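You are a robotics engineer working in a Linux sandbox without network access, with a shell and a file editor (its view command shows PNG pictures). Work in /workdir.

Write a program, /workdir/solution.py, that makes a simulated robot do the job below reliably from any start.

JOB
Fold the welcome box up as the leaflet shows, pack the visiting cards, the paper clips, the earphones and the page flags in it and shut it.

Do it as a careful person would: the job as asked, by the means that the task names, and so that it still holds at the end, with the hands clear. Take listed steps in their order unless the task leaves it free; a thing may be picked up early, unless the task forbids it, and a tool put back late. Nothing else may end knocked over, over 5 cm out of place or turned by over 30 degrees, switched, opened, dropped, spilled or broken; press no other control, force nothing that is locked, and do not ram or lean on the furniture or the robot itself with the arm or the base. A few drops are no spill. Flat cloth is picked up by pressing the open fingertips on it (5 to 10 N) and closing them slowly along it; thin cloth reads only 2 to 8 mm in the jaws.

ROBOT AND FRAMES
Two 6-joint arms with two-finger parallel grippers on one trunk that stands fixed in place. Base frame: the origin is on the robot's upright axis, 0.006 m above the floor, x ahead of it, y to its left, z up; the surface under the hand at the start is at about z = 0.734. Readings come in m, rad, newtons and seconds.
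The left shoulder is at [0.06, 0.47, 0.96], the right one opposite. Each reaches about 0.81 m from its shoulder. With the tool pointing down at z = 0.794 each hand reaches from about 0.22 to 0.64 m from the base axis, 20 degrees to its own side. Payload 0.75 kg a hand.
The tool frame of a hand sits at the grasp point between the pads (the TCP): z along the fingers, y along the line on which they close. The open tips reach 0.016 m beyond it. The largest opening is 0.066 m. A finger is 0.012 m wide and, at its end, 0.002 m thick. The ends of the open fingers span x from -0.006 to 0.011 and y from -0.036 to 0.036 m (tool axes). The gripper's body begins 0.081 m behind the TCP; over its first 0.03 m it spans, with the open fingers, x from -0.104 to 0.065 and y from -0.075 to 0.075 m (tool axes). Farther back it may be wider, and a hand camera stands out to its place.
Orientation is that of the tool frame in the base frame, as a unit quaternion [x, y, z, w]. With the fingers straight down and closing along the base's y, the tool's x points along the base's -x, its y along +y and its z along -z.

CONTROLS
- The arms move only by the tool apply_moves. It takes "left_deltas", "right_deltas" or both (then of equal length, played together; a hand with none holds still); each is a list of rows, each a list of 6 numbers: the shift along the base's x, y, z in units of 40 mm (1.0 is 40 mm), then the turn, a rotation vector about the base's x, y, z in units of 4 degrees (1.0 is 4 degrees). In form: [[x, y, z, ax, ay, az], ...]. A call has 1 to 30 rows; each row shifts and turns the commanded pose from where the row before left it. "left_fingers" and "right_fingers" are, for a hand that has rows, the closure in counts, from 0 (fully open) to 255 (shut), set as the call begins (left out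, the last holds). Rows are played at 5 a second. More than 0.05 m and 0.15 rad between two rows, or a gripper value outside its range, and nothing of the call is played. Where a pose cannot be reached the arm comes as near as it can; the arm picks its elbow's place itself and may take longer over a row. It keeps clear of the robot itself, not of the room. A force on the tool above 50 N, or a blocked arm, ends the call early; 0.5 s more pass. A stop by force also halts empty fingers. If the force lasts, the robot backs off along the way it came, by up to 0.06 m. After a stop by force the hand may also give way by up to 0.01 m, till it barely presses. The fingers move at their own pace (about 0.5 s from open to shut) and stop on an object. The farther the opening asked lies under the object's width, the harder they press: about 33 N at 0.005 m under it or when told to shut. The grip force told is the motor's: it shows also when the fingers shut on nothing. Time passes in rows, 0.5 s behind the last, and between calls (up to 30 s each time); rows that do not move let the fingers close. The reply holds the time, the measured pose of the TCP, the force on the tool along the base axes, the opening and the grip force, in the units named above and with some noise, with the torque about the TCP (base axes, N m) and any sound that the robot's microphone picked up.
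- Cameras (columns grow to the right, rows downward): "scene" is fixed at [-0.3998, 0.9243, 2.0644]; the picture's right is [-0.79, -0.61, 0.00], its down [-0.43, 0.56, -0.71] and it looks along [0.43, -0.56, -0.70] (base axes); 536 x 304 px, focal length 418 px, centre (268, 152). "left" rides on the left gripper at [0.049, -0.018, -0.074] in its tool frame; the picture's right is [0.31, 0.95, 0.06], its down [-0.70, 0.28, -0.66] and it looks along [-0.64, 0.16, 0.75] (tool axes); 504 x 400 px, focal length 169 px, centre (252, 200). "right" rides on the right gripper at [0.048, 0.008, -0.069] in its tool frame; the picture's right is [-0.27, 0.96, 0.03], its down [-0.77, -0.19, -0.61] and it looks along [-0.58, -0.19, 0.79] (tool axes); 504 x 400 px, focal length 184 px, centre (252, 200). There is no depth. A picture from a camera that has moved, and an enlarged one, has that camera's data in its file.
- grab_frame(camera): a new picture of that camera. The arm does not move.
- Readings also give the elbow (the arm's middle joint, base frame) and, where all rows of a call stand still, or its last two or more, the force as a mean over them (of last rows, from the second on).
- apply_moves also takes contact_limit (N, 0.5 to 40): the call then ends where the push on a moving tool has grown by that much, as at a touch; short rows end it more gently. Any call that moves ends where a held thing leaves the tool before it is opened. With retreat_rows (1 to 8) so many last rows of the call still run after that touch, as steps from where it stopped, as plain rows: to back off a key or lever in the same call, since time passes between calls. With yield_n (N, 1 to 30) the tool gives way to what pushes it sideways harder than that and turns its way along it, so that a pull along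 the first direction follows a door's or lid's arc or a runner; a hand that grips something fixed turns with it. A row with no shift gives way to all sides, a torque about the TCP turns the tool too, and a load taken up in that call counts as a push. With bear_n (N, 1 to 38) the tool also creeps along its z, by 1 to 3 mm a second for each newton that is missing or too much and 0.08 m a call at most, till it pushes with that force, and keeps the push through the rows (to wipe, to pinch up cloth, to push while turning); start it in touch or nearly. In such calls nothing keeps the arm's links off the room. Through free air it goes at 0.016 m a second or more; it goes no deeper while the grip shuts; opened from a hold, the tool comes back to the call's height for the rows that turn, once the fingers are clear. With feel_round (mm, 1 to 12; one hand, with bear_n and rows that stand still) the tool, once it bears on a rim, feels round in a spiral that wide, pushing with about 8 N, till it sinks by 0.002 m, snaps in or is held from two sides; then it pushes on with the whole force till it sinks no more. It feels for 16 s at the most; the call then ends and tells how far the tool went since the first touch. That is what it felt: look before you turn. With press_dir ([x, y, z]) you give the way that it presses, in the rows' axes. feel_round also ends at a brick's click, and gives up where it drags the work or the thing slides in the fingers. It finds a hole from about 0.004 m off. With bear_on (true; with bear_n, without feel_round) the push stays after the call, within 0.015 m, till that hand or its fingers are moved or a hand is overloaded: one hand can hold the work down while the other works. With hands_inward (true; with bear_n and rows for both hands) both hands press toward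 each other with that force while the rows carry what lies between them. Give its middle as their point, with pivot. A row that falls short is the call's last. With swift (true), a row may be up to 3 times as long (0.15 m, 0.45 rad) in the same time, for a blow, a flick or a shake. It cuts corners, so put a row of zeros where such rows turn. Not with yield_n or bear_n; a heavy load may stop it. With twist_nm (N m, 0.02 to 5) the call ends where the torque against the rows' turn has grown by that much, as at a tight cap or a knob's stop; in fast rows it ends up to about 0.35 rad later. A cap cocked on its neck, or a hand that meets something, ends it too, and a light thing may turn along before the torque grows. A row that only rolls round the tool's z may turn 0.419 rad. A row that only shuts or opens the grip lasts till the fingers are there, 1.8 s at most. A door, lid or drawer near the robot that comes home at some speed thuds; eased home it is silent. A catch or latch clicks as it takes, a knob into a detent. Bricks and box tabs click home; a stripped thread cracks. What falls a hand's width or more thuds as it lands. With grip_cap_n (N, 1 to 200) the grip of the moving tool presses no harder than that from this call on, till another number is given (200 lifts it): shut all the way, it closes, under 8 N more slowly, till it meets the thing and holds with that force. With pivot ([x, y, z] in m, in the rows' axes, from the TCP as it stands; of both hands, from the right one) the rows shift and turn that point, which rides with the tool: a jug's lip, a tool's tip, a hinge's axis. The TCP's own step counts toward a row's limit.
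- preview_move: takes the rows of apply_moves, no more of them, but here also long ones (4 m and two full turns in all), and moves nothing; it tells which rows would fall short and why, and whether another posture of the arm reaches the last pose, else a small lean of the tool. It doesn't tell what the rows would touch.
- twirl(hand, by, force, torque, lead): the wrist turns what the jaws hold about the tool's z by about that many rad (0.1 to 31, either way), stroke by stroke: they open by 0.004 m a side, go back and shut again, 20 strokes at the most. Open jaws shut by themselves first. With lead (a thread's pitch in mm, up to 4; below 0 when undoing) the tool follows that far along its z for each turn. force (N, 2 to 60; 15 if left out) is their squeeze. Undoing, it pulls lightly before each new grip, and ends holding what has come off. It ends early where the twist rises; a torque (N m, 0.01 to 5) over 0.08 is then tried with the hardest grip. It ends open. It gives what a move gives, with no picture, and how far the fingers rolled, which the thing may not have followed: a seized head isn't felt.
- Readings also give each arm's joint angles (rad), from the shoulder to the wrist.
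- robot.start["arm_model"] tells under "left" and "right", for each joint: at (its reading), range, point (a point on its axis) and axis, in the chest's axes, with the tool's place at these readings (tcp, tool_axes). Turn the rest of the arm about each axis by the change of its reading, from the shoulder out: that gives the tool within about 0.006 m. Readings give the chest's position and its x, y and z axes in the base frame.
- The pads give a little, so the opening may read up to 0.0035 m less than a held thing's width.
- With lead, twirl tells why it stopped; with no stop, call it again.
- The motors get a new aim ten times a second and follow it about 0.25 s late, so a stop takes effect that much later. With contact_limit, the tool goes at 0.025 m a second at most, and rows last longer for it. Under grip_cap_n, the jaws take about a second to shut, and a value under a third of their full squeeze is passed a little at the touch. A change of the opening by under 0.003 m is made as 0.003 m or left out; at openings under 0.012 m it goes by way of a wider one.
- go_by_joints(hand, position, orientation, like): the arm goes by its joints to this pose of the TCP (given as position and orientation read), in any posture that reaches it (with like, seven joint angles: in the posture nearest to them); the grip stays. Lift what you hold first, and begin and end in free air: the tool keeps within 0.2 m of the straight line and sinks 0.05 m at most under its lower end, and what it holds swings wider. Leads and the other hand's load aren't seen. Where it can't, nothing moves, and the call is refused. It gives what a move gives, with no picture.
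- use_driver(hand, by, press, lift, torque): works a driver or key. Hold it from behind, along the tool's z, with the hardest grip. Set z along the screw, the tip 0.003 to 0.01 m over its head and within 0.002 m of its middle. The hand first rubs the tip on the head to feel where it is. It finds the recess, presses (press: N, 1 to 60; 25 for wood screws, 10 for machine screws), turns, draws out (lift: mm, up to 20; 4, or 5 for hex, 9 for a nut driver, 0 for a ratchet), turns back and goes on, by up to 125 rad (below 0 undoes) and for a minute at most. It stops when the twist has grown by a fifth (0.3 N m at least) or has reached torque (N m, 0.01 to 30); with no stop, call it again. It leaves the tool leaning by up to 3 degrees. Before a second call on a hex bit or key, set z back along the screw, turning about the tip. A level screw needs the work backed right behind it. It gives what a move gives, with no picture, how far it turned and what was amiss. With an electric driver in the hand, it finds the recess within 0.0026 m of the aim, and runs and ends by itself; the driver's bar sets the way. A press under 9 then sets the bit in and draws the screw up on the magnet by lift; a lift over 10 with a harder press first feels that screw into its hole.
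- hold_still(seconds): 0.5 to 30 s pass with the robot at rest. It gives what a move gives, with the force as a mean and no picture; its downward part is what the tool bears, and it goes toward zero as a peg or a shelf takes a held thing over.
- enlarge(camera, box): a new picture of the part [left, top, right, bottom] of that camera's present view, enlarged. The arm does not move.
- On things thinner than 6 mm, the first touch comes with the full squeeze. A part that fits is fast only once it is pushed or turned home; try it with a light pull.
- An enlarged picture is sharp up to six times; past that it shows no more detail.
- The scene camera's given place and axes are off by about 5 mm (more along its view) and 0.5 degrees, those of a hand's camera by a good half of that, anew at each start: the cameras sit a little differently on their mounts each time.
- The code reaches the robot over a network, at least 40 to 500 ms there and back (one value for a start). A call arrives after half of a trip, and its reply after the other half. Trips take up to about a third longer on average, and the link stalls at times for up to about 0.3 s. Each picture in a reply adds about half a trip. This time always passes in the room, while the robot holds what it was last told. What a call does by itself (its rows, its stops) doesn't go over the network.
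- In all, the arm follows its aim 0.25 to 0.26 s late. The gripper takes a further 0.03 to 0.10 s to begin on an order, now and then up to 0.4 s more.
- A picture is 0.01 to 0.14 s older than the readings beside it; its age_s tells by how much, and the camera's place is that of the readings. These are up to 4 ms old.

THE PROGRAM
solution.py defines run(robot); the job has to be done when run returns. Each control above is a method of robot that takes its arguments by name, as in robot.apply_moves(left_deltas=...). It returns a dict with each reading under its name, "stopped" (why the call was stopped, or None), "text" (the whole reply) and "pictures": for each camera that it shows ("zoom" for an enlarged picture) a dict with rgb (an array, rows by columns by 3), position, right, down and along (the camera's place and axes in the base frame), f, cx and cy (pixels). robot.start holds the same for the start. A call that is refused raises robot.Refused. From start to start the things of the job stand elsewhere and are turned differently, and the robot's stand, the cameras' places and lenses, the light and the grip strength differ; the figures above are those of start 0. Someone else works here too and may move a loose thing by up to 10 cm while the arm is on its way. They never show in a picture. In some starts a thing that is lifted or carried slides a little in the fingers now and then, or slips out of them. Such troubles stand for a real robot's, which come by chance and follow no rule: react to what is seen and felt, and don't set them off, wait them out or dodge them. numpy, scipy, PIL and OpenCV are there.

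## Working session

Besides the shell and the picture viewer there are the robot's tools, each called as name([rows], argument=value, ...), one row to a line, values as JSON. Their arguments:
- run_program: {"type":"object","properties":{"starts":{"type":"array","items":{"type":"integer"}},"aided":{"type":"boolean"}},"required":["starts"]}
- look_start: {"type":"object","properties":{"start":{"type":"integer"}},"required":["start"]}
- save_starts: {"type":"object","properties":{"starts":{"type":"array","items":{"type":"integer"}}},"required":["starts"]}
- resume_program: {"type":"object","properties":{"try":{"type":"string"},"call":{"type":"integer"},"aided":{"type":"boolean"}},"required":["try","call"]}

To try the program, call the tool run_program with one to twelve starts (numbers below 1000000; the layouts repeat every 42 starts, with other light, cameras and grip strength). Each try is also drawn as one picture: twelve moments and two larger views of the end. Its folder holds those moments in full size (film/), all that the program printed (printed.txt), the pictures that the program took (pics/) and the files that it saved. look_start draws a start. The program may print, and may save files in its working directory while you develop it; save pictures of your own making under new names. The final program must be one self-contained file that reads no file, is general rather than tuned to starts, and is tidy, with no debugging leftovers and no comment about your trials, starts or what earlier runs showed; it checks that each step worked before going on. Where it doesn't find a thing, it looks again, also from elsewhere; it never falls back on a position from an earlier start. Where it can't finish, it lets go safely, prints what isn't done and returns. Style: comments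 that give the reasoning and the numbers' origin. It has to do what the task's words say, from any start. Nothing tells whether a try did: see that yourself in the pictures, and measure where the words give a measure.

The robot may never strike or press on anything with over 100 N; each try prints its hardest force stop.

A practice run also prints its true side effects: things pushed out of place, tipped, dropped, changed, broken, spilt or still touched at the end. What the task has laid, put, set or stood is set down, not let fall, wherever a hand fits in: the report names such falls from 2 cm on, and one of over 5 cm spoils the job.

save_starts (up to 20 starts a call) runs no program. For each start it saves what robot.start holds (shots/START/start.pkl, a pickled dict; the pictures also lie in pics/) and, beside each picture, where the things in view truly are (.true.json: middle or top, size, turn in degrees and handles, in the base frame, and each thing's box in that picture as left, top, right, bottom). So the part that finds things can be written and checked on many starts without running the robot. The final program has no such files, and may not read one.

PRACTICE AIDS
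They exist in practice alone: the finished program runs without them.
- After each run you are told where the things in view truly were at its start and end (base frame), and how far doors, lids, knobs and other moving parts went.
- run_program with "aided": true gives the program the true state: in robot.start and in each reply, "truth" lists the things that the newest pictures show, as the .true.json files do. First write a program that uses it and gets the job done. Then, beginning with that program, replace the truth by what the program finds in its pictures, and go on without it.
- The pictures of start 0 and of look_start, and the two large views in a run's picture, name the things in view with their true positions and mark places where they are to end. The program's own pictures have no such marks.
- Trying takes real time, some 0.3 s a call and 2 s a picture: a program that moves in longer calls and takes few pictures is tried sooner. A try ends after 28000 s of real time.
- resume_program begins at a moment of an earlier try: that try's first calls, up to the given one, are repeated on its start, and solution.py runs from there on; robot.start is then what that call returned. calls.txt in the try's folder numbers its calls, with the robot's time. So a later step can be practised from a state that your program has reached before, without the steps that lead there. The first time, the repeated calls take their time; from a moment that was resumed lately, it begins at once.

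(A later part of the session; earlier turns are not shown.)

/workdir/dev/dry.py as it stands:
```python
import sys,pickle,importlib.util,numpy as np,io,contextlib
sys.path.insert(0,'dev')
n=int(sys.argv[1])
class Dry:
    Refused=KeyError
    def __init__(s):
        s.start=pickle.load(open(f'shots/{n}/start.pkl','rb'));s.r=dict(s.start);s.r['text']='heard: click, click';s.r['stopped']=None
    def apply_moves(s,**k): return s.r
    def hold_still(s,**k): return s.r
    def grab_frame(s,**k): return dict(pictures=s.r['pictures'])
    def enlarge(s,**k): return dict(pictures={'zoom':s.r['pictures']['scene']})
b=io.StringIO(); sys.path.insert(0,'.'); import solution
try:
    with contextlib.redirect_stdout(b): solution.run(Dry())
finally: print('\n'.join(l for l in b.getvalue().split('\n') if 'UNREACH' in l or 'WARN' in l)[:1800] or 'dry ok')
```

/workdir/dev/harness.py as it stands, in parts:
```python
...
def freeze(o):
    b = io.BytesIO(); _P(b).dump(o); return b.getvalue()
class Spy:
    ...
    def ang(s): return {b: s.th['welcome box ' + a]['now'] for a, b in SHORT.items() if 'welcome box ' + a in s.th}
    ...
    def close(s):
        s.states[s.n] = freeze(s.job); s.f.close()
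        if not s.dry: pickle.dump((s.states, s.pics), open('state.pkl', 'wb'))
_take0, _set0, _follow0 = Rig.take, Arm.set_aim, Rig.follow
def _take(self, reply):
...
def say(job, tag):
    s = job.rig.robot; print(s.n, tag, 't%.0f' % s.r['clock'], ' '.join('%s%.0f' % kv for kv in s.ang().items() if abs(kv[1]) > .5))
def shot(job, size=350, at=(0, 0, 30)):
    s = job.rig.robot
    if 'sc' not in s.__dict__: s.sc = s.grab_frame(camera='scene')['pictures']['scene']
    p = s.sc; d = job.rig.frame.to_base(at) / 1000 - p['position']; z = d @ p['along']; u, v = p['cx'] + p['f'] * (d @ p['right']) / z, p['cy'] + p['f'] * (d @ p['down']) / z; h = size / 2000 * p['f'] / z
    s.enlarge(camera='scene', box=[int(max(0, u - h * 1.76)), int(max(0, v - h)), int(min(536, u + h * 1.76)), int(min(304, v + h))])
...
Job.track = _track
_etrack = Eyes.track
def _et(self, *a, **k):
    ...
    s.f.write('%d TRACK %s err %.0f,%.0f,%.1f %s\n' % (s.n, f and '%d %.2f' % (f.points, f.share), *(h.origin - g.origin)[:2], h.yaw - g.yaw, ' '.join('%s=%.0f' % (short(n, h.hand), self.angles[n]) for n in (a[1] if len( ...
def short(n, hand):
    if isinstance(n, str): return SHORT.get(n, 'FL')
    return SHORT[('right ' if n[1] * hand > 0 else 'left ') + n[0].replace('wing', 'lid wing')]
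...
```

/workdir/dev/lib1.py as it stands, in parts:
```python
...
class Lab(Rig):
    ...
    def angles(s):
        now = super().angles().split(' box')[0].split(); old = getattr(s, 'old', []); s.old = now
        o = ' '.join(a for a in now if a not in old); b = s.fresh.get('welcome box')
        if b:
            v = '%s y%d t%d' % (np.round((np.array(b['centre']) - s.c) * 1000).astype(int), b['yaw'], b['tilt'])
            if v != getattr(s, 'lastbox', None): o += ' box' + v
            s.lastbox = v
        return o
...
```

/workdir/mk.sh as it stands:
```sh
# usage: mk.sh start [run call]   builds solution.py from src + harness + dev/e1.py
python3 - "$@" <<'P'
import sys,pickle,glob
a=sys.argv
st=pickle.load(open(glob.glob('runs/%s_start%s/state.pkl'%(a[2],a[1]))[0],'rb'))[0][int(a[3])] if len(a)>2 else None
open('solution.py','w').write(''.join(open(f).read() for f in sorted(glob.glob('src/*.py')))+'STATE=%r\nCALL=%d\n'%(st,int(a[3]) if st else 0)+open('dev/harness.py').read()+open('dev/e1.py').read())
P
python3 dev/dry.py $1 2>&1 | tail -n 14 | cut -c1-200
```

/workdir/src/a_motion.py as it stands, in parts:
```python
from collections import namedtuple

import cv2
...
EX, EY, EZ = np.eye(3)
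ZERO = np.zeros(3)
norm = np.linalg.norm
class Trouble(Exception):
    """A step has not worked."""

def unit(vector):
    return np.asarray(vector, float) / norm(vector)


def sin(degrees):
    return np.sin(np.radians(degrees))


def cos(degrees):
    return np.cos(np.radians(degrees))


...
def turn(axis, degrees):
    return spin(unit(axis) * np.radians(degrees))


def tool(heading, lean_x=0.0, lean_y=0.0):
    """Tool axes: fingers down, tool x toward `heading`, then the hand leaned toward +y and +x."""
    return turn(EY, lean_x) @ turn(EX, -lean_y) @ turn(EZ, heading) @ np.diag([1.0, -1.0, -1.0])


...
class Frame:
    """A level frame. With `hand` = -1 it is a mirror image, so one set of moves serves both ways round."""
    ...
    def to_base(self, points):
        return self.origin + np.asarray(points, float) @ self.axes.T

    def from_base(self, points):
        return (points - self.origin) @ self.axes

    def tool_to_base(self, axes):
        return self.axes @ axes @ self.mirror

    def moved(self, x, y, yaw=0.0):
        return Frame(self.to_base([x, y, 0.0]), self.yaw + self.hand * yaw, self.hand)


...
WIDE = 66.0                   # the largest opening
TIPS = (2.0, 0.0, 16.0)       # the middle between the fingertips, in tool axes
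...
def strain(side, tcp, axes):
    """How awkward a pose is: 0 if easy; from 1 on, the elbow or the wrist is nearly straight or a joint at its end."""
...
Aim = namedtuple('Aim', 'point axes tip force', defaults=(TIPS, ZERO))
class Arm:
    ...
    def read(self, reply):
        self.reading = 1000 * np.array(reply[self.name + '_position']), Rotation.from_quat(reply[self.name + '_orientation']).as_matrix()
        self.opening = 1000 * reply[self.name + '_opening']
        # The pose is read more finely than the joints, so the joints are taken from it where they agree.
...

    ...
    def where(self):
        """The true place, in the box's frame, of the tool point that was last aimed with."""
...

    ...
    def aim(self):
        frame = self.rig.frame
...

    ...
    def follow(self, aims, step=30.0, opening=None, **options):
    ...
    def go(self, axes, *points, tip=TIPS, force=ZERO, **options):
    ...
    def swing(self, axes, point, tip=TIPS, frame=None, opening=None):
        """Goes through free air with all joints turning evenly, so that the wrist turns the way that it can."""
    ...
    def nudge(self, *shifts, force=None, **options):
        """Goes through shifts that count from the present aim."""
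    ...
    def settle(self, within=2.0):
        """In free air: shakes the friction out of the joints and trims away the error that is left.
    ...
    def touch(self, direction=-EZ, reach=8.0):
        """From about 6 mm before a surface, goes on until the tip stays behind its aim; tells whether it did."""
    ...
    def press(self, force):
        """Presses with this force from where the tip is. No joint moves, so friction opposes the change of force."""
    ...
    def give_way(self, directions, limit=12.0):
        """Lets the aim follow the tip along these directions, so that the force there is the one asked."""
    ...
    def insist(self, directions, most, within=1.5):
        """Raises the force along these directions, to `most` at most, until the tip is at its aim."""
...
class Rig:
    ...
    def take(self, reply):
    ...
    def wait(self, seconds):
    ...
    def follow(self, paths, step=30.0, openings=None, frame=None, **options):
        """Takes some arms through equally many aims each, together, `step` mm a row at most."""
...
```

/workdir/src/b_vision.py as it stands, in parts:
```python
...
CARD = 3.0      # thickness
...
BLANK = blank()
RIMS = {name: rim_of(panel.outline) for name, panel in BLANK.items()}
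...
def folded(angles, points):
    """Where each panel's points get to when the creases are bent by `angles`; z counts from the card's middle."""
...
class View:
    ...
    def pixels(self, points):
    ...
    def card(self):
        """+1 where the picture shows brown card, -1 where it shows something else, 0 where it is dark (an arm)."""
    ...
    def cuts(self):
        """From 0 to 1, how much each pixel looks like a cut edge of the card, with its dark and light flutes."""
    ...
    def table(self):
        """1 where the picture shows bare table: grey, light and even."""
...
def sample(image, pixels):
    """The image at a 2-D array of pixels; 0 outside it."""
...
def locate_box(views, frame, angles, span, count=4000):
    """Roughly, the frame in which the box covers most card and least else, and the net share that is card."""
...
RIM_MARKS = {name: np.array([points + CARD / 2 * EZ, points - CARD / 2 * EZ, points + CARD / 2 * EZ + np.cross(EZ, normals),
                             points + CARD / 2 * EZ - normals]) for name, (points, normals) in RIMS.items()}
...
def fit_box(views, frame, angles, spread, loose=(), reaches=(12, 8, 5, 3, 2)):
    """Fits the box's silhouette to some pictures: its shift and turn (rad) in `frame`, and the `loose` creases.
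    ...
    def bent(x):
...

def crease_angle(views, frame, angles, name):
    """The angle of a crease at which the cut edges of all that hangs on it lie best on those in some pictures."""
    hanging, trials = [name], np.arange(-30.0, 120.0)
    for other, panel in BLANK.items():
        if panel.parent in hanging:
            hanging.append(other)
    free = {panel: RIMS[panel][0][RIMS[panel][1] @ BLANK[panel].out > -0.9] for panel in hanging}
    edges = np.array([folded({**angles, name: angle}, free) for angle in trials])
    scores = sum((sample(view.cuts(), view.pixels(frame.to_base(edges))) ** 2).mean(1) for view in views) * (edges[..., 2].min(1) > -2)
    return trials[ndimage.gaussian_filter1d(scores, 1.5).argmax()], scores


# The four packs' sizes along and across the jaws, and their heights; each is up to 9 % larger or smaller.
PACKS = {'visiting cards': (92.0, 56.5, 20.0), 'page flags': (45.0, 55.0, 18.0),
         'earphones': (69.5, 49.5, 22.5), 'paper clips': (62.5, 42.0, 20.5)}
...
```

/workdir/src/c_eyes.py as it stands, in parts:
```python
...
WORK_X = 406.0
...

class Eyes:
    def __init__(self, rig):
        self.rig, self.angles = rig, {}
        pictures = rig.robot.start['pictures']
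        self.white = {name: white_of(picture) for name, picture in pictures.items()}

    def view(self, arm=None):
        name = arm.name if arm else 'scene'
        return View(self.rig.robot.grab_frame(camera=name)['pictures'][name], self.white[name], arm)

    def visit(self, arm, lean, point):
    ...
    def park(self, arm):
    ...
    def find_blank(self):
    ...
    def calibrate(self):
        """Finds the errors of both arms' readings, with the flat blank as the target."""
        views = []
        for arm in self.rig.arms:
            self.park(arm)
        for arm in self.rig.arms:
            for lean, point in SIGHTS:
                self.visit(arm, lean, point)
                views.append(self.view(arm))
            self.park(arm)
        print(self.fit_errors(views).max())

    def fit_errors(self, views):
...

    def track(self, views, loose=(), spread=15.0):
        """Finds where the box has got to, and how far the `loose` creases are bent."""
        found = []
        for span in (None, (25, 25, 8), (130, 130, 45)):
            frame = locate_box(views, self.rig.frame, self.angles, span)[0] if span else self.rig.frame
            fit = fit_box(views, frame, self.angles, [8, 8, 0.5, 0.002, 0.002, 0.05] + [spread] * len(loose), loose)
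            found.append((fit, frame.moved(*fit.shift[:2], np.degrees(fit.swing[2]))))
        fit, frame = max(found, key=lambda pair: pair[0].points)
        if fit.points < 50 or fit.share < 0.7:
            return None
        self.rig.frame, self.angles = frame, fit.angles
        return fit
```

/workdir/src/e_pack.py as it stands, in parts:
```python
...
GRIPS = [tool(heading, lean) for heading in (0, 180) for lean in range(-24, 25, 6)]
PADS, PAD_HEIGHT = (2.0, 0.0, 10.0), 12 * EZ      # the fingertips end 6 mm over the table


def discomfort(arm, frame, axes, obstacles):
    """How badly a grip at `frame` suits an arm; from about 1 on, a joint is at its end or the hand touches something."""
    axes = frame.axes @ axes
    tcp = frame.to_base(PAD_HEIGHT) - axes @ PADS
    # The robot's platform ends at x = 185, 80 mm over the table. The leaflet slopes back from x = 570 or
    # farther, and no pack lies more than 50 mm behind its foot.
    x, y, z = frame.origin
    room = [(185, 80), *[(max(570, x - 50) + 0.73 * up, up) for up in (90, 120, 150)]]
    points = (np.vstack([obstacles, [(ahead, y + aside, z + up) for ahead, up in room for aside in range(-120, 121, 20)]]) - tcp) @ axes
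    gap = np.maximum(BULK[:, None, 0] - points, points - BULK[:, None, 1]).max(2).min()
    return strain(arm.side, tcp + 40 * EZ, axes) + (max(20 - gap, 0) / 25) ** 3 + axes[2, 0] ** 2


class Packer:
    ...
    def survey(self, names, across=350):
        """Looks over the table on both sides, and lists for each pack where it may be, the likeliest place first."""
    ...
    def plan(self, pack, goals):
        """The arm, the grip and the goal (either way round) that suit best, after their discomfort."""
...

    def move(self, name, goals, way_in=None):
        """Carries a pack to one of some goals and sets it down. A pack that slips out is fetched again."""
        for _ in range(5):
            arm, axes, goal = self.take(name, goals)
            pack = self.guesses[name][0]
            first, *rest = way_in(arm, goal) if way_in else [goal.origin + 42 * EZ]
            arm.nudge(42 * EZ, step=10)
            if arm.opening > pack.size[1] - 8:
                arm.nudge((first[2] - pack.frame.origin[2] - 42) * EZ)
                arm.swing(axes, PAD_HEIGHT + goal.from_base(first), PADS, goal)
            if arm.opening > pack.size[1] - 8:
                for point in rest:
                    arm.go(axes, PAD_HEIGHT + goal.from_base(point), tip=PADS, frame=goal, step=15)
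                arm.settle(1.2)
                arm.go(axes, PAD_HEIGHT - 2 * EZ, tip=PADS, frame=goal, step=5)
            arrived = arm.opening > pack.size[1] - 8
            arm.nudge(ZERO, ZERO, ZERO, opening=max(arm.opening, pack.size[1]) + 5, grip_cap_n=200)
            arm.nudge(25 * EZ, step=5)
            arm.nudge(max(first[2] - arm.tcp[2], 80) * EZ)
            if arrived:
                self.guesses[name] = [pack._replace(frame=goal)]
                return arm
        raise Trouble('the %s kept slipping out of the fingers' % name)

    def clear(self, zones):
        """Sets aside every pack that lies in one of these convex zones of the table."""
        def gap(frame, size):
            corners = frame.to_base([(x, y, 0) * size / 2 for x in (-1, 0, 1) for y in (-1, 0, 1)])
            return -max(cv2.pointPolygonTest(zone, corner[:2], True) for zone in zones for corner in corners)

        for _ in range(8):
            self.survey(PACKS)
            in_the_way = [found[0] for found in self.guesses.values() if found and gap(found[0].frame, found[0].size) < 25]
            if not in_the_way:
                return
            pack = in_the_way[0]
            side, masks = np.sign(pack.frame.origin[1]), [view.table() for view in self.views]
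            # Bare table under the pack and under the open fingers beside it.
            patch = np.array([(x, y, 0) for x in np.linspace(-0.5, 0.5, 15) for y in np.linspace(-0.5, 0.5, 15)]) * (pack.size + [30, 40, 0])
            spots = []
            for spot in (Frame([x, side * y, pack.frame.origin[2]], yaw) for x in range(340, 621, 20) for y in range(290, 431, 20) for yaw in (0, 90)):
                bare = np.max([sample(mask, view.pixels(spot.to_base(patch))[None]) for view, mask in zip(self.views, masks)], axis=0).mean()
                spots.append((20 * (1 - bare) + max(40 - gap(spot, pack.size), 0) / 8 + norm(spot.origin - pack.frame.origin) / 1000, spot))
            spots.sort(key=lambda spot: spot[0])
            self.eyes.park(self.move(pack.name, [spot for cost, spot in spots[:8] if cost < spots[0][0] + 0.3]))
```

```bash
cd /workdir && cp -r src src_old60 && python3 - <<'E'
import re
p='src/a_motion.py'; s=open(p).read()
s=s.replace("from collections import namedtuple\n","from collections import defaultdict, namedtuple\nfrom itertools import product\n")
s=s.replace('''def unit(vector):''','''def until(done, attempts, trouble):
    """Yields the attempts one by one for as long as done() is false."""
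    for attempt in attempts:
        if done():
            return
        yield attempt
    if not done():
        raise Trouble(trouble)


def unit(vector):''',1)
open(p,'w').write(s)

p='src/b_vision.py'; s=open(p).read()
a=s.index('def crease_angle'); b=s.index("# The four packs'")
s=s[:a]+'''def scan_creases(views, frame, angles, names):
    """The angles of one crease, or of two in a row, at which the cut edges of all that hangs on them are seen best."""
    hanging, steps = [names[0]], np.arange(-8.0, 116.0, 2 * len(names))
    for other, panel in BLANK.items():
        if panel.parent in hanging:
            hanging.append(other)
    free = {name: RIMS[name][0][RIMS[name][1] @ BLANK[name].out > -0.9] for name in hanging}
    trials = [dict(zip(names, trial)) for trial in product(steps, repeat=len(names))]
    edges = np.array([folded({**angles, **trial}, free) for trial in trials])
    scores = sum((sample(view.cuts(), view.pixels(frame.to_base(edges))) ** 2).mean(1) for view in views)
    return trials[(scores * (edges[..., 2].min(1) > -2)).argmax()]


'''+s[b:]
open(p,'w').write(s)

p='src/c_eyes.py'; s=open(p).read()
s=s.replace("self.rig, self.angles = rig, {}","self.rig, self.angles = rig, defaultdict(float)")
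s=s.replace("        print(self.fit_errors(views).max())","        self.fit_errors(views)")
a=s.index('    def track(')
s=s[:a]+'''    def track(self, views, loose=()):
        """Finds where the box has got to, allowing for some play in the `loose` creases; tells whether it is seen."""
        found = []
        for span in (None, (25, 25, 8), (130, 130, 45)):
            frame = locate_box(views, self.rig.frame, self.angles, span)[0] if span else self.rig.frame
            fit = fit_box(views, frame, self.angles, LEVEL + [15] * len(loose), loose)
            found.append((fit, frame.moved(*fit.shift[:2], np.degrees(fit.swing[2]))))
        fit, frame = max(found, key=lambda pair: pair[0].points)
        seen = fit.points >= 50 and fit.share >= 0.6
        if seen:
            self.rig.frame = frame
        return seen

    def measure(self, views, names):
        """Finds how far one crease, or two in a row, are bent.

        The cut edges show also a panel that stands over the box, but other edges can mimic them.
        So the silhouette decides between what they say, what is expected and a crease that has stayed flat.
        """
        guesses = scan_creases(views, self.rig.frame, self.angles, names), {}, dict.fromkeys(names, 5.0)
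        fits = [fit_box(views, self.rig.frame, {**self.angles, **guess}, LEVEL + [8] * len(names), names, (8, 5, 3, 2)) for guess in guesses]
        self.angles.update(max(fits, key=lambda fit: fit.points + 8 * (fit is fits[0])).angles)
'''
s=s.replace('''

class Eyes:''','''
# How far a box on the table may be off in shift (mm) and turn (rad).
LEVEL = [8, 8, 0.5, 0.002, 0.002, 0.05]


class Eyes:''').replace("/ 1000\n\n# How far a box","/ 1000\n# How far a box")
open(p,'w').write(s)
E
cat > src/d_fold.py <<'E'


# ======================================================================== folding

# A panel as the hand meets it: a point under its hinge, the way from there to its free edge, and how far that is.
Leaf = namedtuple('Leaf', 'name hinge out length')
SIDE_WALLS = [('side', side) for side in (-1, 1)]
FRONT_WALLS = ['front wall', 'wall top', 'inner wall']
BACK_WALL = Leaf('back wall', 81.5 * EY, EY, 49.1)
LID_HINGE = np.array([0.0, 81.5, 50.6])       # with the back wall upright
WALL_GRIP = np.array([0.0, -78.0, 15.0])      # the fingertips when they hold the finished front wall
ROLL_X = 38.0       # the inner wall is rolled off-centre, which leaves room for the other hand on its top
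LID_WORK_Y = -105.0     # with the tray slid this far, the back hand reaches behind the lid and the front hand onto it


def low_corner(axes, across=0.0):
    """The corner of a fingertip (12 mm wide) that is nearest the table."""
    return TIPS[0] + (6.0 if axes[2, 0] < 0 else -6.0), across, TIPS[2]


def outer_tip(axes, leaf):
    """The low corner of the open finger that is farther from the hinge."""
    return low_corner(axes, WIDE / 2 * np.sign(axes[:, 1] @ leaf.out))


def sweep(arm, leaf, axes, tip, stations, step=5.0):
    """Takes the tip round a hinge; a station is (angle, radius, force toward the hinge, force onward)."""
    aims = []
    for angle, radius, inward, onward in stations:
        spoke, ahead = cos(angle) * leaf.out + sin(angle) * EZ, cos(angle) * EZ - sin(angle) * leaf.out
        aims.append(Aim(leaf.hinge + radius * spoke, axes, tip, onward * ahead - inward * spoke))
    arm.follow(aims, step)
    return ahead


def bearing(angle):
    """The direction that lies this far from upright toward the box's front."""
    return np.array([0.0, -sin(angle), cos(angle)])


class Job:
    """The steps of the job. Each goes by the angles that were last seen, so it can be begun again."""

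    def __init__(self, rig):
        self.rig, self.eyes = rig, Eyes(rig)
        self.angles, self.packer = self.eyes.angles, Packer(rig, self.eyes)
        self.back = self.front = self.home = None

    # ---------------------------------------------------------------- what the steps share

    def end(self, arm):
        return 1 if arm is self.back else -1

    def inspect(self, arm, *creases, y=120):
        """Looks down on the box with a free hand: it creeps under every push, and its creases spring back.

        A list among the creases names two in a row, which are measured together.
        """
        chains = [names if isinstance(names, list) else [names] for names in creases]
        for higher in (0, 30, 60):
            views = []
            for x in (-45, 30):
                arm.swing(tool(180, 0, (14 + higher / 6) * self.end(arm)), (x, (y + higher) * self.end(arm), 170 + higher), opening=WIDE)
                views.append(self.eyes.view(arm))
            seen = self.eyes.track(views, sum(chains, []))
            for names in chains:
                self.eyes.measure(views, names)
            if seen:
                return
        raise Trouble('the box is not to be seen')

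    def hold(self, arm, y, lean, opening=WIDE, flipped=False):
        """Holds the card down at (0, y), with the hand leaning toward its own side, out of the other's way.

        With a friction of 0.6 at both table and fingers, 24 N stand the other hand's hardest push.
        """
        if self.rig.holder:
            self.let_go(self.rig.holder, 0 if self.rig.holder is arm else 100)
        axes = tool(90 * self.end(arm) * (-1 if flipped else 1), 0, lean * self.end(arm))
        arm.swing(axes, (0, y, 100), low_corner(axes), opening=opening)
        arm.nudge(-91 * EZ)
        arm.settle()
        if not arm.touch():
            raise Trouble('there is no card under the holding hand')
        arm.press(-24 * EZ)
        self.rig.holder = arm

    def let_go(self, arm, away=100):
        self.rig.holder = None
        arm.nudge(ZERO, 90 * EZ, 110 * EZ + away * self.end(arm) * EY, force=ZERO)

    def pry(self, arm, leaf, axes, least=9, push=15, lift=4, y=120):
        """Bends a flat panel up by `least` degrees or more, so that a fingertip fits under its edge.

        No tip slides under 3 mm card. But a pad pressed on the card's edge takes it along by friction,
        and a crease bent by 40 degrees keeps about 12.
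        """
        tip = outer_tip(axes, leaf)
        # The tip has to land close by: it sticks on the table, and over a long slide it jumps the edge.
        attempts = (3.0, 0), (4.5, 2), (2.0, 4), (3.0, 7), (6.0, 4), (3.0, 7)
        for gap, harder in until(lambda: self.angles[leaf.name] >= least, attempts, 'a panel would not come off the table'):
            spot, inward = leaf.hinge + (leaf.length + gap) * leaf.out, push + harder
            arm.swing(axes, spot + 80 * EZ, tip, opening=WIDE)
            arm.nudge(-74 * EZ)
            arm.settle()
            # The blank may overhang the table, and then there is nothing to rest the tip on.
            rest = -4 * EZ if arm.touch(reach=4) else ZERO
            arm.go(axes, spot + max(arm.where()[2], -1.5) * EZ, tip=tip, force=rest)
            arm.nudge(-2 * leaf.out, force=rest - 7 * leaf.out)
            arm.give_way([leaf.out])
            if (spot - arm.where()) @ leaf.out < gap + 8:
                arm.nudge(ZERO, force=rest / 2 - inward * leaf.out)
                arm.give_way([leaf.out])
                felt = leaf._replace(hinge=arm.where() - leaf.length * leaf.out)
                # A crease resists most at about 20 degrees and then gives, so the push eases off from there.
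                sweep(arm, felt, axes, tip, [(10, leaf.length, inward, lift), (28, leaf.length, inward, lift + 1),
                                             (40, leaf.length, 0.8 * inward, lift), (40, leaf.length, 0.8 * inward, lift),
                                             (35, leaf.length + 8, 0, 0)], 4)
            else:
                arm.go(axes, spot + 8 * leaf.out + 5 * EZ, tip=tip)
            arm.nudge(70 * EZ)
            self.angles[leaf.name] = 20
            self.inspect(arm, leaf.name, y=y)

    def fold(self, arm, leaf, axes, over, y=120):
        """Folds a pried panel to `over` degrees and holds it there; the crease keeps 0.7 of what exceeds 22."""
        tip, edge, radius = outer_tip(axes, leaf), leaf.length, leaf.length - 10
        arm.swing(axes, leaf.hinge + (edge + 5) * leaf.out + 80 * EZ, tip, opening=WIDE)
        arm.nudge(-76 * EZ)
        arm.settle(1.2)
        # Only a low edge has to be wedged up with a push.
        wedge = np.interp(self.angles[leaf.name], (15, 30), (1, 0))
        sweep(arm, leaf, axes, tip, [(4, edge - 5, 3 * wedge, 0), (15, edge - 5, 5 * wedge, 3), (30, edge - 7, 4 * wedge, 4), (45, radius, 1, 4)], 4)
        ahead = sweep(arm, leaf, axes, tip, [(angle, radius, 0, 3) for angle in [*np.arange(60, over - 5, 15), over]])
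        arm.insist([ahead], 6, within=3)
        self.rig.wait(15)       # the crease goes on setting for about that long
        sweep(arm, leaf, axes, tip, [(over - 20, radius + 4, 0, 0), (min(over - 20, 110), edge, 0, 0), (80, edge + 8, 0, 0)], 10)
        arm.go(axes, leaf.hinge + 15 * leaf.out + 90 * EZ, tip=tip)
        self.angles[leaf.name] = 0.7 * (over - 18)
        self.inspect(arm, leaf.name, y=y)

    # ---------------------------------------------------------------- making ready

    def look(self):
        self.eyes.find_blank()
        self.eyes.calibrate()
        frame = self.rig.frame
        self.back, self.front = self.rig.arms[::frame.hand]
        self.home = Frame([WORK_X, 0, frame.origin[2]], 0, frame.hand)

    def make_room(self):
        """Clears the parts of the table that the blank passes over on its way to the work place."""
        swept = [np.float32([frame.to_base(panel.outline)[:, :2] for frame in (self.rig.frame, self.home)]) for panel in BLANK.values()]
        self.packer.clear([cv2.convexHull(corners.reshape(-1, 2)) for corners in swept])

    def drag(self):
        """Slides the flat blank to the work place, with the corners of the fingertips in its two slots.

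        Pressing on the card is not enough: it may cling to the table more than to the fingers.
        """
        rig, arm, slots = self.rig, self.front, np.array([0.0, -75.3, 1.0])

        def there():
            return norm(rig.frame.origin - self.home.origin) < 8 and abs(rig.frame.yaw) < 2.5

        for _ in until(there, range(6), 'the blank could not be slid to the work place'):
            start = rig.frame
            shift, yaw = start.from_base(self.home.origin), -start.yaw * start.hand
            way = [start.moved(*part * shift[:2], part * yaw) for part in np.linspace(0, 1, 5)]
            axes = min((tool(heading, 0, lean) for heading in (90, 270) for lean in (-35, -45, 25)), key=lambda axes: max(
                strain(arm.side, frame.to_base(slots - 16 * axes[:, 2]), frame.tool_to_base(axes)) for frame in way))
            arm.swing(axes, slots + 60 * EZ, low_corner(axes), opening=WIDE)
            arm.nudge(-53 * EZ)
            arm.settle(1.2)
            arm.touch()
            arm.press(-6 * EZ)
            arm.nudge(*[ZERO] * 6, opening=0, grip_cap_n=14)
            if arm.opening > 54:        # the card between the slots is 59 mm wide
                held = arm.where()
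                arm.follow([Aim(frame.to_base(held + 5 * EZ), frame.tool_to_base(axes), low_corner(axes)) for frame in way], 5, frame=Frame())
                rig.frame = self.home
                arm.nudge(-4 * EZ)
            arm.nudge(ZERO, ZERO, ZERO, ZERO, 20 * EZ, 60 * EZ, force=ZERO, opening=WIDE, grip_cap_n=200)
            self.inspect(arm, y=60)

    # ---------------------------------------------------------------- leaflet 2 and 3: sides and ears

    def fold_sides(self):
        arm = self.back
        grips = [(Leaf(('side', side), np.array([86.5 * side, 55, 0]), side * EX, 49.3), tool(90, 10 * side, 23 + 13 * side)) for side in (-1, 1)]
        for least in until(lambda: min(self.angles[name] for name in SIDE_WALLS) > 64, (9, 14, 18), 'a side would not stay up'):
            if min(self.angles[name] for name in SIDE_WALLS) < least:
                # Prying pushes hard: unless it is held on the line of the push, the blank turns away.
                self.hold(self.front, 30, 45)
                self.inspect(arm, y=180)
                for leaf, axes in grips:
                    self.pry(arm, leaf, axes, least, y=180)
            self.hold(self.front, -52, 45)
            self.inspect(arm)
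            for leaf, axes in grips:
                if self.angles[leaf.name] < 74:
                    self.fold(arm, leaf, axes, 132)       # at 135 the ears meet the flat walls

    def fold_ear(self, arm, side, over):
        """Turns an ear in round its upright crease.

        Pushed at its top, the ear would lean the side wall in and jam on the table. So the flat inner face of
        one finger starts it low down, and the hand then turns so that the finger's edge takes it on.
        """
        end = self.end(arm)

        def axes(angle):
            return tool(end * (90 + side * np.clip(15 + angle / 2, 0, 45)), 10 * side * np.clip(1.5 - angle / 90, 0, 1),
                        end * (28 if side > 0 else 8 + angle / 10))

        def station(angle, radius, height, across=15):
            return Aim((side * (90 - radius * sin(angle)), end * (78 + radius * cos(angle)), height), axes(angle), (3, across * side * end, 16))

        tip = 3, WIDE / 2 * side * end, 16
        arm.swing(axes(-30), (126 * side, 122 * end, 90), tip, opening=WIDE)
        arm.go(axes(-30), (124 * side, 122 * end, 35), (116 * side, 122 * end, 14), tip=tip)
        arm.settle()
        arm.follow([station(-5, 44, 13, WIDE / 2)], 8)
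        arm.follow([station(angle, 44 + angle / 22, 13 + angle / 12) for angle in [*range(20, over, 14), over]], 8, opening=30)
        self.rig.wait(12)
        arm.follow([station(over - 30, 48, 28), station(75, 46, 35), station(70, 44, 90)], 15)

    def fold_ears(self):
        for arm, kind, holding in ((self.back, 'back ear', (self.front, -52, 45)), (self.front, 'front ear', (self.back, 30, 38, 0))):
            for side in (-1, 1):
                for over in until(lambda: self.angles[kind, side] > 60, (125, 130, 130), 'an ear would not stay in'):
                    if self.rig.holder is not holding[0]:
                        self.hold(*holding)
                        self.inspect(arm)
                    self.fold_ear(arm, side, over)
                    self.angles[kind, side] = 82
                    self.inspect(arm, ('side', side), (kind, side))

    # ---------------------------------------------------------------- leaflet 4 and 5: the double front wall

    def pin_ears(self):
        """Lays one finger on each back ear; drawn together, the ears hold both sides upright and the box down."""
        arm, axes, flank = self.back, tool(90, 0, 58), (22.4, 0, -29)
        arm.swing(axes, (0, 84, 110), flank, opening=WIDE)
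        arm.nudge(-44 * EZ)
        arm.settle()
        arm.go(axes, (0, 84, 48), tip=flank, force=(0, -2, -8), step=3)
        arm.give_way([EZ])
        self.rig.holder = arm

    def raise_front_wall(self):
        arm, axes = self.front, tool(180, 0, -30)
        arm.swing(axes, (ROLL_X, -205, 50), opening=0)
        arm.go(axes, (ROLL_X, -195, 3))
        arm.settle(1.5)
        sweep(arm, Leaf('front wall', np.array([ROLL_X, -81.6, 0.0]), -EY, 102.7), axes, TIPS,
              [(2, 98, 2, 0), (15, 97, 3, 2), (30, 94, 2, 2), (45, 90, 1, 2)] + [(angle, 90, 0, 2) for angle in (60, 75, 85)])
        pin = self.back.aim()
        for opening in (60, 54, 48, 42, 38):
            self.back.go(pin.axes, (0, 70 + opening / 5, self.back.where()[2] - 2), tip=pin.tip, force=(0, -2, -15), step=3, opening=opening)

    def roll_inner_wall(self):
        arm, wall = self.front, 86
        ridge = np.array([ROLL_X, -81.6, CARD / 2]) + 49.3 * bearing(90 - wall)
        for top, inner, lean in ((35, 10, 30), (55, 15, 28), (75, 15, 24), (90, 20, 20), (92, 38, 14), (92, 53, 8), (92, 64, 5)):
            ahead = bearing(-wall - top - inner)
            point = ridge + 6.5 * bearing(90 - wall - top) + 36 * bearing(90 - wall - top - inner) - 2 * ahead
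            opening = (point[1] - ridge[1] + 2.5) / cos(lean)
            arm.go(tool(180, 0, -lean), point, tip=(3, opening / 2, 16), force=3 * ahead * [1, ahead[1] > 0, 1], step=4, opening=opening)
            arm.insist([EY, EZ], 12, within=3)

    def pinch_walls(self):
        arm = self.front

        def tilt(angle, y, **options):
            arm.go(tool(180, 0, -angle), *[(ROLL_X, y, np.clip(arm.where()[2], 5, 12))] * 5, force=-3 * EZ, **options)

        for _ in range(6):
            for down in range(10, 28, 3):
                arm.go(tool(180, 0, -4), (ROLL_X, -73, np.clip(arm.where()[2] - 2, 8, 22)), force=-down * EZ, step=3, opening=23)
                if arm.where()[2] < 10:
                    break
            tilt(-3, -74)
            tilt(-3, -76, opening=0)
            for angle in (2, 6, 9, 2):
                tilt(angle, -78)
                if arm.opening < 9.5:
                    arm.go(tool(180), arm.where(), force=-8 * EZ)
                    self.rig.frame = self.rig.frame.moved(0, arm.where()[1] + 78.4)
                    return
        raise Trouble('the tabs did not get over their slots')

    def press_tabs(self):
        arm, axes = self.back, tool(90, -10, 44)
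        self.let_go(arm, 0)
        arm.go(axes, (-64, 0, 100), (-64, -76, 85), (-64, -76, 59), tip=low_corner(axes), opening=0)
        arm.settle(1.2)
        arm.touch()
        for newtons in (15, 19, 23):
            arm.press(-newtons * EZ)
            self.front.nudge(*[ZERO] * 5, force=ZERO, opening=13)
            if self.rig.sounds.count('click') >= 2:
                break
            self.front.nudge(*[ZERO] * 5, opening=0)
        arm.press(-20 * EZ)
        self.rig.wait(8)
        self.let_go(arm, 150)
        self.release_wall()

    def build_front_wall(self):
        if self.rig.holder is not self.back:
            self.hold(self.back, 30, 38, 0)
        self.pry(self.front, Leaf('wall top', -112 * EY, -EY, 72.3), tool(180, 0, -12), push=10, lift=2)
        self.let_go(self.back, 40)
        self.inspect(self.front)
        self.pin_ears()
        self.raise_front_wall()
        self.rig.sounds.clear()
        self.roll_inner_wall()
        self.pinch_walls()
        self.press_tabs()
        self.angles.update(dict.fromkeys(FRONT_WALLS + SIDE_WALLS + [('front ear', -1), ('front ear', 1)], 90))
        self.eyes.park(self.back)
        self.inspect(self.front, y=60)
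        if self.rig.sounds.count('click') < 2:
            raise Trouble('the tabs have not clicked into their slots')

    # ---------------------------------------------------------------- leaflet 6 and 7: back wall, wings and flap

    def grip_wall(self, y):
        """The front hand takes the tray by its double wall and slides it to `y` from the work place."""
        arm, axes = self.front, tool(180, -8)
        arm.swing(axes, WALL_GRIP + 95 * EZ, opening=36)
        arm.nudge(-50 * EZ)
        arm.settle()
        arm.go(axes, WALL_GRIP, step=10)
        arm.nudge(*[ZERO] * 4, opening=3)
        if not 6 < arm.opening < 12:      # the wall is 9.5 mm thick
            raise Trouble('the hand missed the front wall')
        self.rig.frame = self.home.moved(0, y)
        arm.go(axes, WALL_GRIP, step=10)

    def release_wall(self):
        self.rig.holder = None
        self.front.nudge(ZERO, ZERO, force=ZERO, opening=36)
        self.front.nudge(100 * EZ)

    def tuck_ears(self):
        """Bends the back ears fully in: the back wall jams under any that stands out."""
        arm = self.back
        self.grip_wall(LID_WORK_Y)
        self.inspect(arm, ('back ear', -1), ('back ear', 1))
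        for side in (1, -1):
            def station(angle, height=28):
                return side * (88 - 46 * sin(angle)), 78 + 46 * cos(angle), height

            axes, self.angles['back ear', side] = tool(90, 0, 24 + 4 * side), self.angles['back ear', side] - 10
            for over in until(lambda: self.angles['back ear', side] > 82, (140, 146, 150), 'an ear would not stay in'):
                arm.swing(axes, station(35, 110), opening=0)
                arm.go(axes, station(35))
                arm.settle()
                arm.go(axes, *map(station, (55, 75, 90, 105, 120, 130, over)), step=6)
                self.rig.wait(12)
                arm.go(axes, *map(station, (110, 80, 55)), station(55, 110), step=12)
                self.angles['back ear', side] = 90
                self.inspect(arm, ('back ear', side))

    def lift_lid(self):
        """The front hand rocks the gripped tray forward, so that the other gets its fingers under the lid."""
        arm, axes, edge = self.back, tool(180, 0, 70), -83.0 * EY

        def rocked(tilt):
            return Aim(edge + turn(EX, tilt) @ (WALL_GRIP - edge), turn(EX, tilt) @ tool(180, -8))

        arm.swing(axes, (0, 350, 150), opening=0)
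        arm.go(axes, (0, 345, 95))
        self.front.follow([rocked(tilt) for tilt in (10, 20, 28)], 5)
        arm.go(axes, (0, 330, 62), (0, 258, 62), step=12)
        self.front.follow([rocked(tilt) for tilt in (20, 10, 0)], 5)
        self.release_wall()

    def get_behind_lid(self):
        """From under the lid's end, lifts the lid so steeply that the hand's rail passes behind it."""
        upper = 2, 30, 16
        self.back.go(tool(180, 0, 70), (0, 205, 100), step=8)
        self.back.go(tool(180, 0, 70), (0, 175, 100), step=8)
        self.back.go(tool(180, 0, 70), (0, 160, 120), (0, 135, 85), tip=upper, step=6, opening=60)
        self.back.go(tool(180, 0, 60), (0, 130, 70), tip=upper, step=6)

    def raise_back_wall(self, gripped=False):
        arm, axes, wall, tip = self.back, tool(180, 0, 41), BACK_WALL, (2, 1, 16)
        for push in until(lambda: self.angles['back wall'] > 25, (13, 17, 21), 'the back wall would not come up'):
            if not gripped:
                self.grip_wall(LID_WORK_Y)
            gripped = False
            self.lift_lid()
            self.hold(self.front, -18, 26, flipped=True)
            self.get_behind_lid()
            arm.follow([Aim((0, 138, 28), tool(180, 0, 46), tip), Aim((0, 138, 6), axes, tip)], 6, opening=0)
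            arm.settle()
            arm.go(axes, (0, 138, 2), tip=tip)
            # Of the two creases in a row, the one that gives first takes the whole bend. If that was the
            # lid's, the wall still lies flat and has to be pried up by its edge.
            if arm.touch(-wall.out, reach=4):
                arm.press(-push * wall.out)
                arm.give_way([wall.out])
                felt = wall._replace(hinge=arm.where() - wall.length * wall.out)
                sweep(arm, felt, axes, tip, [(angle, wall.length, push * (1 - angle / 150), 5) for angle in (10, 25, 40, 55, 70)], 4)
            sweep(arm, wall, axes, tip, [(60, 42, 0, 1), (83, 38, 0, 4)], 4)
            self.rig.wait(8)
            sweep(arm, wall, tool(180, 0, 55), tip, [(70, 52, 0, 0), (35, 65, 0, 0), (25, 260, 0, 0)], 15)
            self.let_go(self.front, 0)
            self.angles.update({'back wall': 45, 'lid': 10})
            self.inspect(self.front, ['back wall', 'lid'], y=30)

    def lay_lid(self):
        """Lays the creased back wall and the lid down again: only on the table can the lid's panels be creased."""
        arm, axes = self.back, tool(90, 0, 8)
        self.hold(self.front, -18, 26, flipped=True)
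        arm.swing(axes, (-112, 290, 210), opening=0)
        arm.go(axes, (-112, 100, 210), (-105, 100, 160), (-100, 150, 155), (-95, 190, 130), (-60, 220, 100), (0, 165, 65), (0, 112, 45), step=15)
        sweep(arm, BACK_WALL, axes, TIPS, [(angle, 43, 0, -4) for angle in (45, 30, 15, 5)], 4)
        arm.press(-10 * EZ)
        self.rig.wait(10)
        arm.follow([Aim((0, 135, 20), axes), Aim((0, 265, 12), tool(90, 0, 30))], 15)
        self.angles.update({'back wall': 0, 'lid': 0})

    def fold_lid_panels(self):
        arm = self.back
        if self.angles['back wall'] + self.angles['lid'] > 10:
            self.lay_lid()
        self.hold(self.front, 156, 30, flipped=True)
        arm.nudge(120 * EZ + 60 * EY)
        self.inspect(arm, y=310)
        panels = [(Leaf(('wing', side), np.array([82.0 * side, 248, 0]), side * EX, 41.3), tool(270, 10 * side, 18 + 6 * side), 152, 86)
                  for side in (1, -1)] + [(Leaf('flap', 283.5 * EY, EY, 42), tool(180, 0, 14), 118, 58)]
        for leaf, axes, over, least in panels:
            for more in until(lambda: self.angles[leaf.name] > least, (0, 5, 9, 9), 'a panel of the lid would not stay up'):
                # The wings are pried nearer the holding hand, for the sake of the line of the push.
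                self.pry(arm, leaf._replace(hinge=leaf.hinge - 25 * abs(leaf.out[0]) * EY), axes, 9 + more, y=310)
                self.fold(arm, leaf, axes, over + more * (self.angles[leaf.name] > least - 15), y=310)
        self.let_go(self.front, 0)

    def stand_lid_up(self):
        self.raise_back_wall()
        self.eyes.park(self.back)
        self.grip_wall(0)
        self.release_wall()
        self.inspect(self.front, ['back wall', 'lid'], y=60)

    # ---------------------------------------------------------------- leaflet 8: shutting

    def tip_lid(self, *angles):
        """The lower finger holds the back wall upright while the upper one tips the lid forward."""
        lower = np.array([0, 83.0, 38.0])
        for angle in angles:
            span = LID_HINGE + turn(EX, angle) @ [0, CARD / 2, 48] - lower
            axes = tool(180, 0, np.degrees(np.arctan2(span[2], -span[1])))
            self.back.go(axes, lower, tip=(2, norm(span) / 2, 16), force=(0, -7, -3), step=4, opening=norm(span))

    def shut(self):
        back, front, rig = self.back, self.front, self.rig
        axes, tip = tool(270, 0, -45), (-4, 0, 16)
        front.swing(axes, (0, -130, 100), tip, opening=WIDE)
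        front.go(axes, (0, -95, 30), tip=tip)
        front.settle()
        front.go(axes, (0, -83.5, 30), tip=tip, step=3)
        rig.holder = front
        back.swing(tool(180, 0, 70), (0, 300, 150), opening=0)
        back.go(tool(180, 0, 70), (0, 290, 85), (0, 250, 80), step=12)
        self.get_behind_lid()
        back.go(tool(180, 0, 60), (0, 125, 38), tip=(2, 30, 16), step=6)
        back.settle()
        self.tip_lid(30, 42, 54, 62)
        rig.holder = None
        back.press((0, -1, -3))
        front.nudge(-15 * EY, force=ZERO, step=2)
        front.go(axes, (0, -125, 45), (0, -135, 100), tip=tip)
        front.settle()
        self.angles.update({'back wall': 89, 'lid': 66})
        self.eyes.measure([self.eyes.view(front)], ['lid', 'flap'])
        lid, flap = self.angles['lid'] - 1, self.angles['flap']
        spot = 153 * bearing(lid) + 22 * bearing(lid + flap)
        front.go(axes, LID_HINGE + 185 * unit(spot), tip=tip)
        front.go(axes, LID_HINGE + 147 * unit(spot), tip=tip, step=4)
        say(self, 'pushed'); shot(self, 250, (0, 0, 50))
        held = back.aim()
        rig.follow({front: [Aim(point, axes, tip, np.array([0, 2, -2])) for point in ((0, -65, 77), (0, -68, 64))],
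                    back: [held._replace(axes=turn(EX, part * (76 - lid)) @ held.axes) for part in (0.5, 1)]}, 3, {back: 54})
        front.go(axes, (0, -95, 64), (0, -135, 100), tip=tip, step=8)
        self.angles.update({'back wall': 88, 'lid': 80, 'flap': 92})
        self.eyes.measure([self.eyes.view(front)], ['lid', 'flap'])
        front.go(axes, (0, -85, 115), (0, -53, 110), tip=tip, step=15)
        front.go(axes, (0, -53, 57.5), tip=tip, step=3)
        front.insist([EZ], 10)
        rig.wait(20)
        back.nudge(ZERO, 20 * EY + 20 * EZ, 150 * EY + 100 * EZ, force=ZERO, step=8)
        self.let_go(front)
        self.eyes.park(back)
        self.angles.update({'back wall': 88, 'lid': 91, 'flap': 90})
        self.inspect(front, ['back wall', 'lid'], y=90)
E
python3 - <<'E'
p='/workdir/src/e_pack.py'; s=open(p).read()
a=s.index('    def move('); b=s.index('    def clear(')
s=s[:a]+'''    def move(self, name, goals, way=None):
        """Carries a pack to one of some goals and sets it down. A pack that slips out is fetched again.

        `way` gives the pack's path through free air and then its way down, as places of its foot,
        each with the hand's lean toward its own side.
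        """
        for _ in range(5):
            arm, axes, goal = self.take(name, goals)
            pack = self.guesses[name][0]
            paths = way(arm, pack) if way else ([(goal.origin + 42 * EZ, 0)], [(goal.origin - 2 * EZ, 0)])
            over, down = ([Aim(foot + PAD_HEIGHT, turn(EX, -lean * arm.side) @ goal.axes @ axes, PADS) for foot, lean in path] for path in paths)

            def held():
                return arm.opening > pack.size[1] - 8

            arm.nudge(42 * EZ, step=10)
            if held():
                arm.nudge((paths[0][0][0][2] - pack.frame.origin[2] - 42) * EZ)
            if not held():
                arm.nudge(max(120 - arm.where()[2], 0) * EZ, opening=WIDE, grip_cap_n=200)
                continue
            arm.swing(over[0].axes, over[0].point, PADS, Frame())
            arm.follow(over, 15, frame=Frame())
            if held():
                arm.settle(1.2)
                arm.follow(down, 4, frame=Frame())
            arrived = held()
            arm.nudge(ZERO, ZERO, ZERO, opening=max(arm.opening, pack.size[1]) + 4, grip_cap_n=200)
            if arrived:
                arm.nudge(25 * EZ, step=5)
            arm.follow(over[::-1], 20, frame=Frame())
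            arm.nudge(max(120 - arm.where()[2], 0) * EZ)
            self.eyes.park(arm)
            if arrived:
                self.guesses[name] = [pack._replace(frame=goal)]
                return
        raise Trouble('the %s kept slipping out of the fingers' % name)

'''+s[b:]
s=s.replace("self.eyes.park(self.move(pack.name, [spot for cost, spot in spots[:8] if cost < spots[0][0] + 0.3]))","self.move(pack.name, [spot for cost, spot in spots[:8] if cost < spots[0][0] + 0.3])")
s+='''
    def place_in(self, slot, size):
        """The middle of a pack's foot in its slot, in the box's frame."""
        return np.array([slot.seam + slot.side * (size[0] / 2 + 1.5), ROW_FACES[slot.end] - slot.end * size[1] / 2, CARD])

    def goal_in(self, slot, size):
        return Frame(self.rig.frame.to_base(self.place_in(slot, size)), self.rig.frame.yaw)

    def arrange(self):
        """Gives each pack its slot, the back row first, in the arrangement that suits the arms best."""
        self.survey(PACKS)
        for name in PACKS:
            for across in until(lambda: self.guesses[name], (420, 250, 120), 'the %s are not to be seen' % name):
                self.survey([name], across)
        packs, options = {name: found[0] for name, found in self.guesses.items()}, []
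        for rows, *sides in product((ROWS, ROWS[::-1]), (1, -1), (1, -1)):
            slots = []
            for (long, short), side, end in zip(rows, sides, (1, -1)):
                seam = side * (packs[short].size[0] - packs[long].size[0]) / 2
                slots += [Slot(long, seam, side, end), Slot(short, seam, -side, end)]
            options.append((sum(self.plan(packs[slot.name], [self.goal_in(slot, packs[slot.name].size)])[0] for slot in slots), slots))
        return min(options)[1]

    def put_in(self, slot):
        box = self.rig.frame

        def way(arm, pack):
            x, y, floor = self.place_in(slot, pack.size)
            wide = x + 5 * slot.side        # it comes down clear of its neighbour
            if slot.end > 0:
                down = [(wide, y - 15, 62), (wide, y - 5, 10), (x, y, floor + 3), (x, y, floor - 2)]
            else:
                # The finger's sloping back slides down the front wall while the other one eases the back row away.
                down = [(wide, y - 9, 62), (wide, y - 8, 24), (wide, y - 3, 12), (x, y, floor + 3), (x, y, floor - 2)]
            over = [((wide, down[0][1] - 20, 100), 5)]
            if arm.side == box.hand:
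                # The back hand comes over the lid; so high up, it reaches far enough only with a lean.
                top = folded(self.eyes.angles, RIM_MARKS)[0, :, 2].max() + 30
                over = [((wide, 260, top), 0), ((wide, 60, top), 22), ((wide, -15, top - 40), 20), ((wide, min(down[0][1], 0), 110), 6)]
            return [(box.to_base(foot), lean) for foot, lean in over + [(down[0], 0)]], [(box.to_base(foot), 0) for foot in down]

        self.move(slot.name, [self.goal_in(slot, PACKS[slot.name])], way)
'''
s=s.replace('''

def discomfort(''','''
# The packs lie in one layer, in two rows. The jaws close across the rows, and at the height of the rim a
# finger is 20 mm thick: that sets how near the back and the front wall a pack's face can be put.
ROWS = ('visiting cards', 'page flags'), ('earphones', 'paper clips')
ROW_FACES = {1: 56.0, -1: -52.0}
# A pack's place: on the far (+1) or near `side` of the x where its row's packs meet, at the back (+1) or front `end`.
Slot = namedtuple('Slot', 'name seam side end')


def discomfort(''',1).replace("over the table\n\n# The packs","over the table\n# The packs")
open(p,'w').write(s)
p='/workdir/src/d_fold.py'; s=open(p).read()
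s=s.replace('''    # ---------------------------------------------------------------- leaflet 8''','''    # ---------------------------------------------------------------- packing

    def pack(self):
        for slot in self.packer.arrange():
            self.packer.put_in(slot)
            self.inspect(self.front, y=30)

    # ---------------------------------------------------------------- leaflet 8''')
open(p,'w').write(s)
p='/workdir/dev/harness.py'; s=open(p).read()
a=s.index('_etrack = Eyes.track'); b=s.index('def short(')
s=s[:a]+'''_etrack, _emeasure = Eyes.track, Eyes.measure
def _et(self, *a, **k):
    s = self.rig.robot
    if s.dry: return True
    f = _etrack(self, *a, **k)
    g = s.frame(); h = self.rig.frame
    s.f.write('%d TRACK %s err %.0f,%.0f,%.1f at %.0f,%.0f,%.0f t%.0f\\n' % (s.n, f, *(h.origin - g.origin)[:2], h.yaw - g.yaw, *h.origin[:2], h.yaw, s.r['clock'])); return f
def _em(self, views, names):
    s = self.rig.robot
    if s.dry: return
    _emeasure(self, views, names); h = self.rig.frame.hand
    s.f.write('%d MEASURE %s\\n' % (s.n, ' '.join('%s=%.0f/%.0f' % (short(n, h), self.angles[n], s.ang().get(short(n, h), -99)) for n in names)))
Eyes.measure = _em
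'''+s[b:]
s=s.replace("        if not s.dry:\n            for a in job.rig.arms: a.read(robot.start)","        if not hasattr(job, 'angles'): job.angles = job.eyes.angles = defaultdict(float, job.eyes.angles)\n        if not s.dry:\n            for a in job.rig.arms: a.read(robot.start)")
open(p,'w').write(s)
E
cat > dev/e1.py <<'E'
def experiment(job):
    job.angles.update({'base': 0, 'back wall': 0}); job.back.nudge(40 * EY - 100 * EZ)
    job.fold_lid_panels(); job.stand_lid_up(); shot(job, 500, (0, 60, 50))
E
sh mk.sh 14 060 453
```

```text
WARN 478 fold_lid_panels.fold hands 9 table 45 platform 106 [-53, 248, 12] [0, 156, 3]Traceback (most recent call last):
  File "<stdin>", line 3, in <module>
KeyError: 453
```

```bash
cd /workdir && python3 - <<'E'
p='/workdir/dev/harness.py'; s=open(p).read()
s=s.replace("Eyes.measure = _em\n","""Eyes.measure = _em
_insp = Job.inspect
def _in(self, *a, **k):
    _insp(self, *a, **k); s = self.rig.robot
    if not s.dry: s.states[s.n] = freeze(s.job)
Job.inspect = _in
""")
open(p,'w').write(s)
E
cat > dev/e1.py <<'E'
def experiment(job):
    job.inspect(job.back); job.raise_back_wall(True)
    job.fold_lid_panels(); job.stand_lid_up(); shot(job, 500, (0, 60, 50))
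E
sh mk.sh 14 060 397
```

```text
dry ok
```

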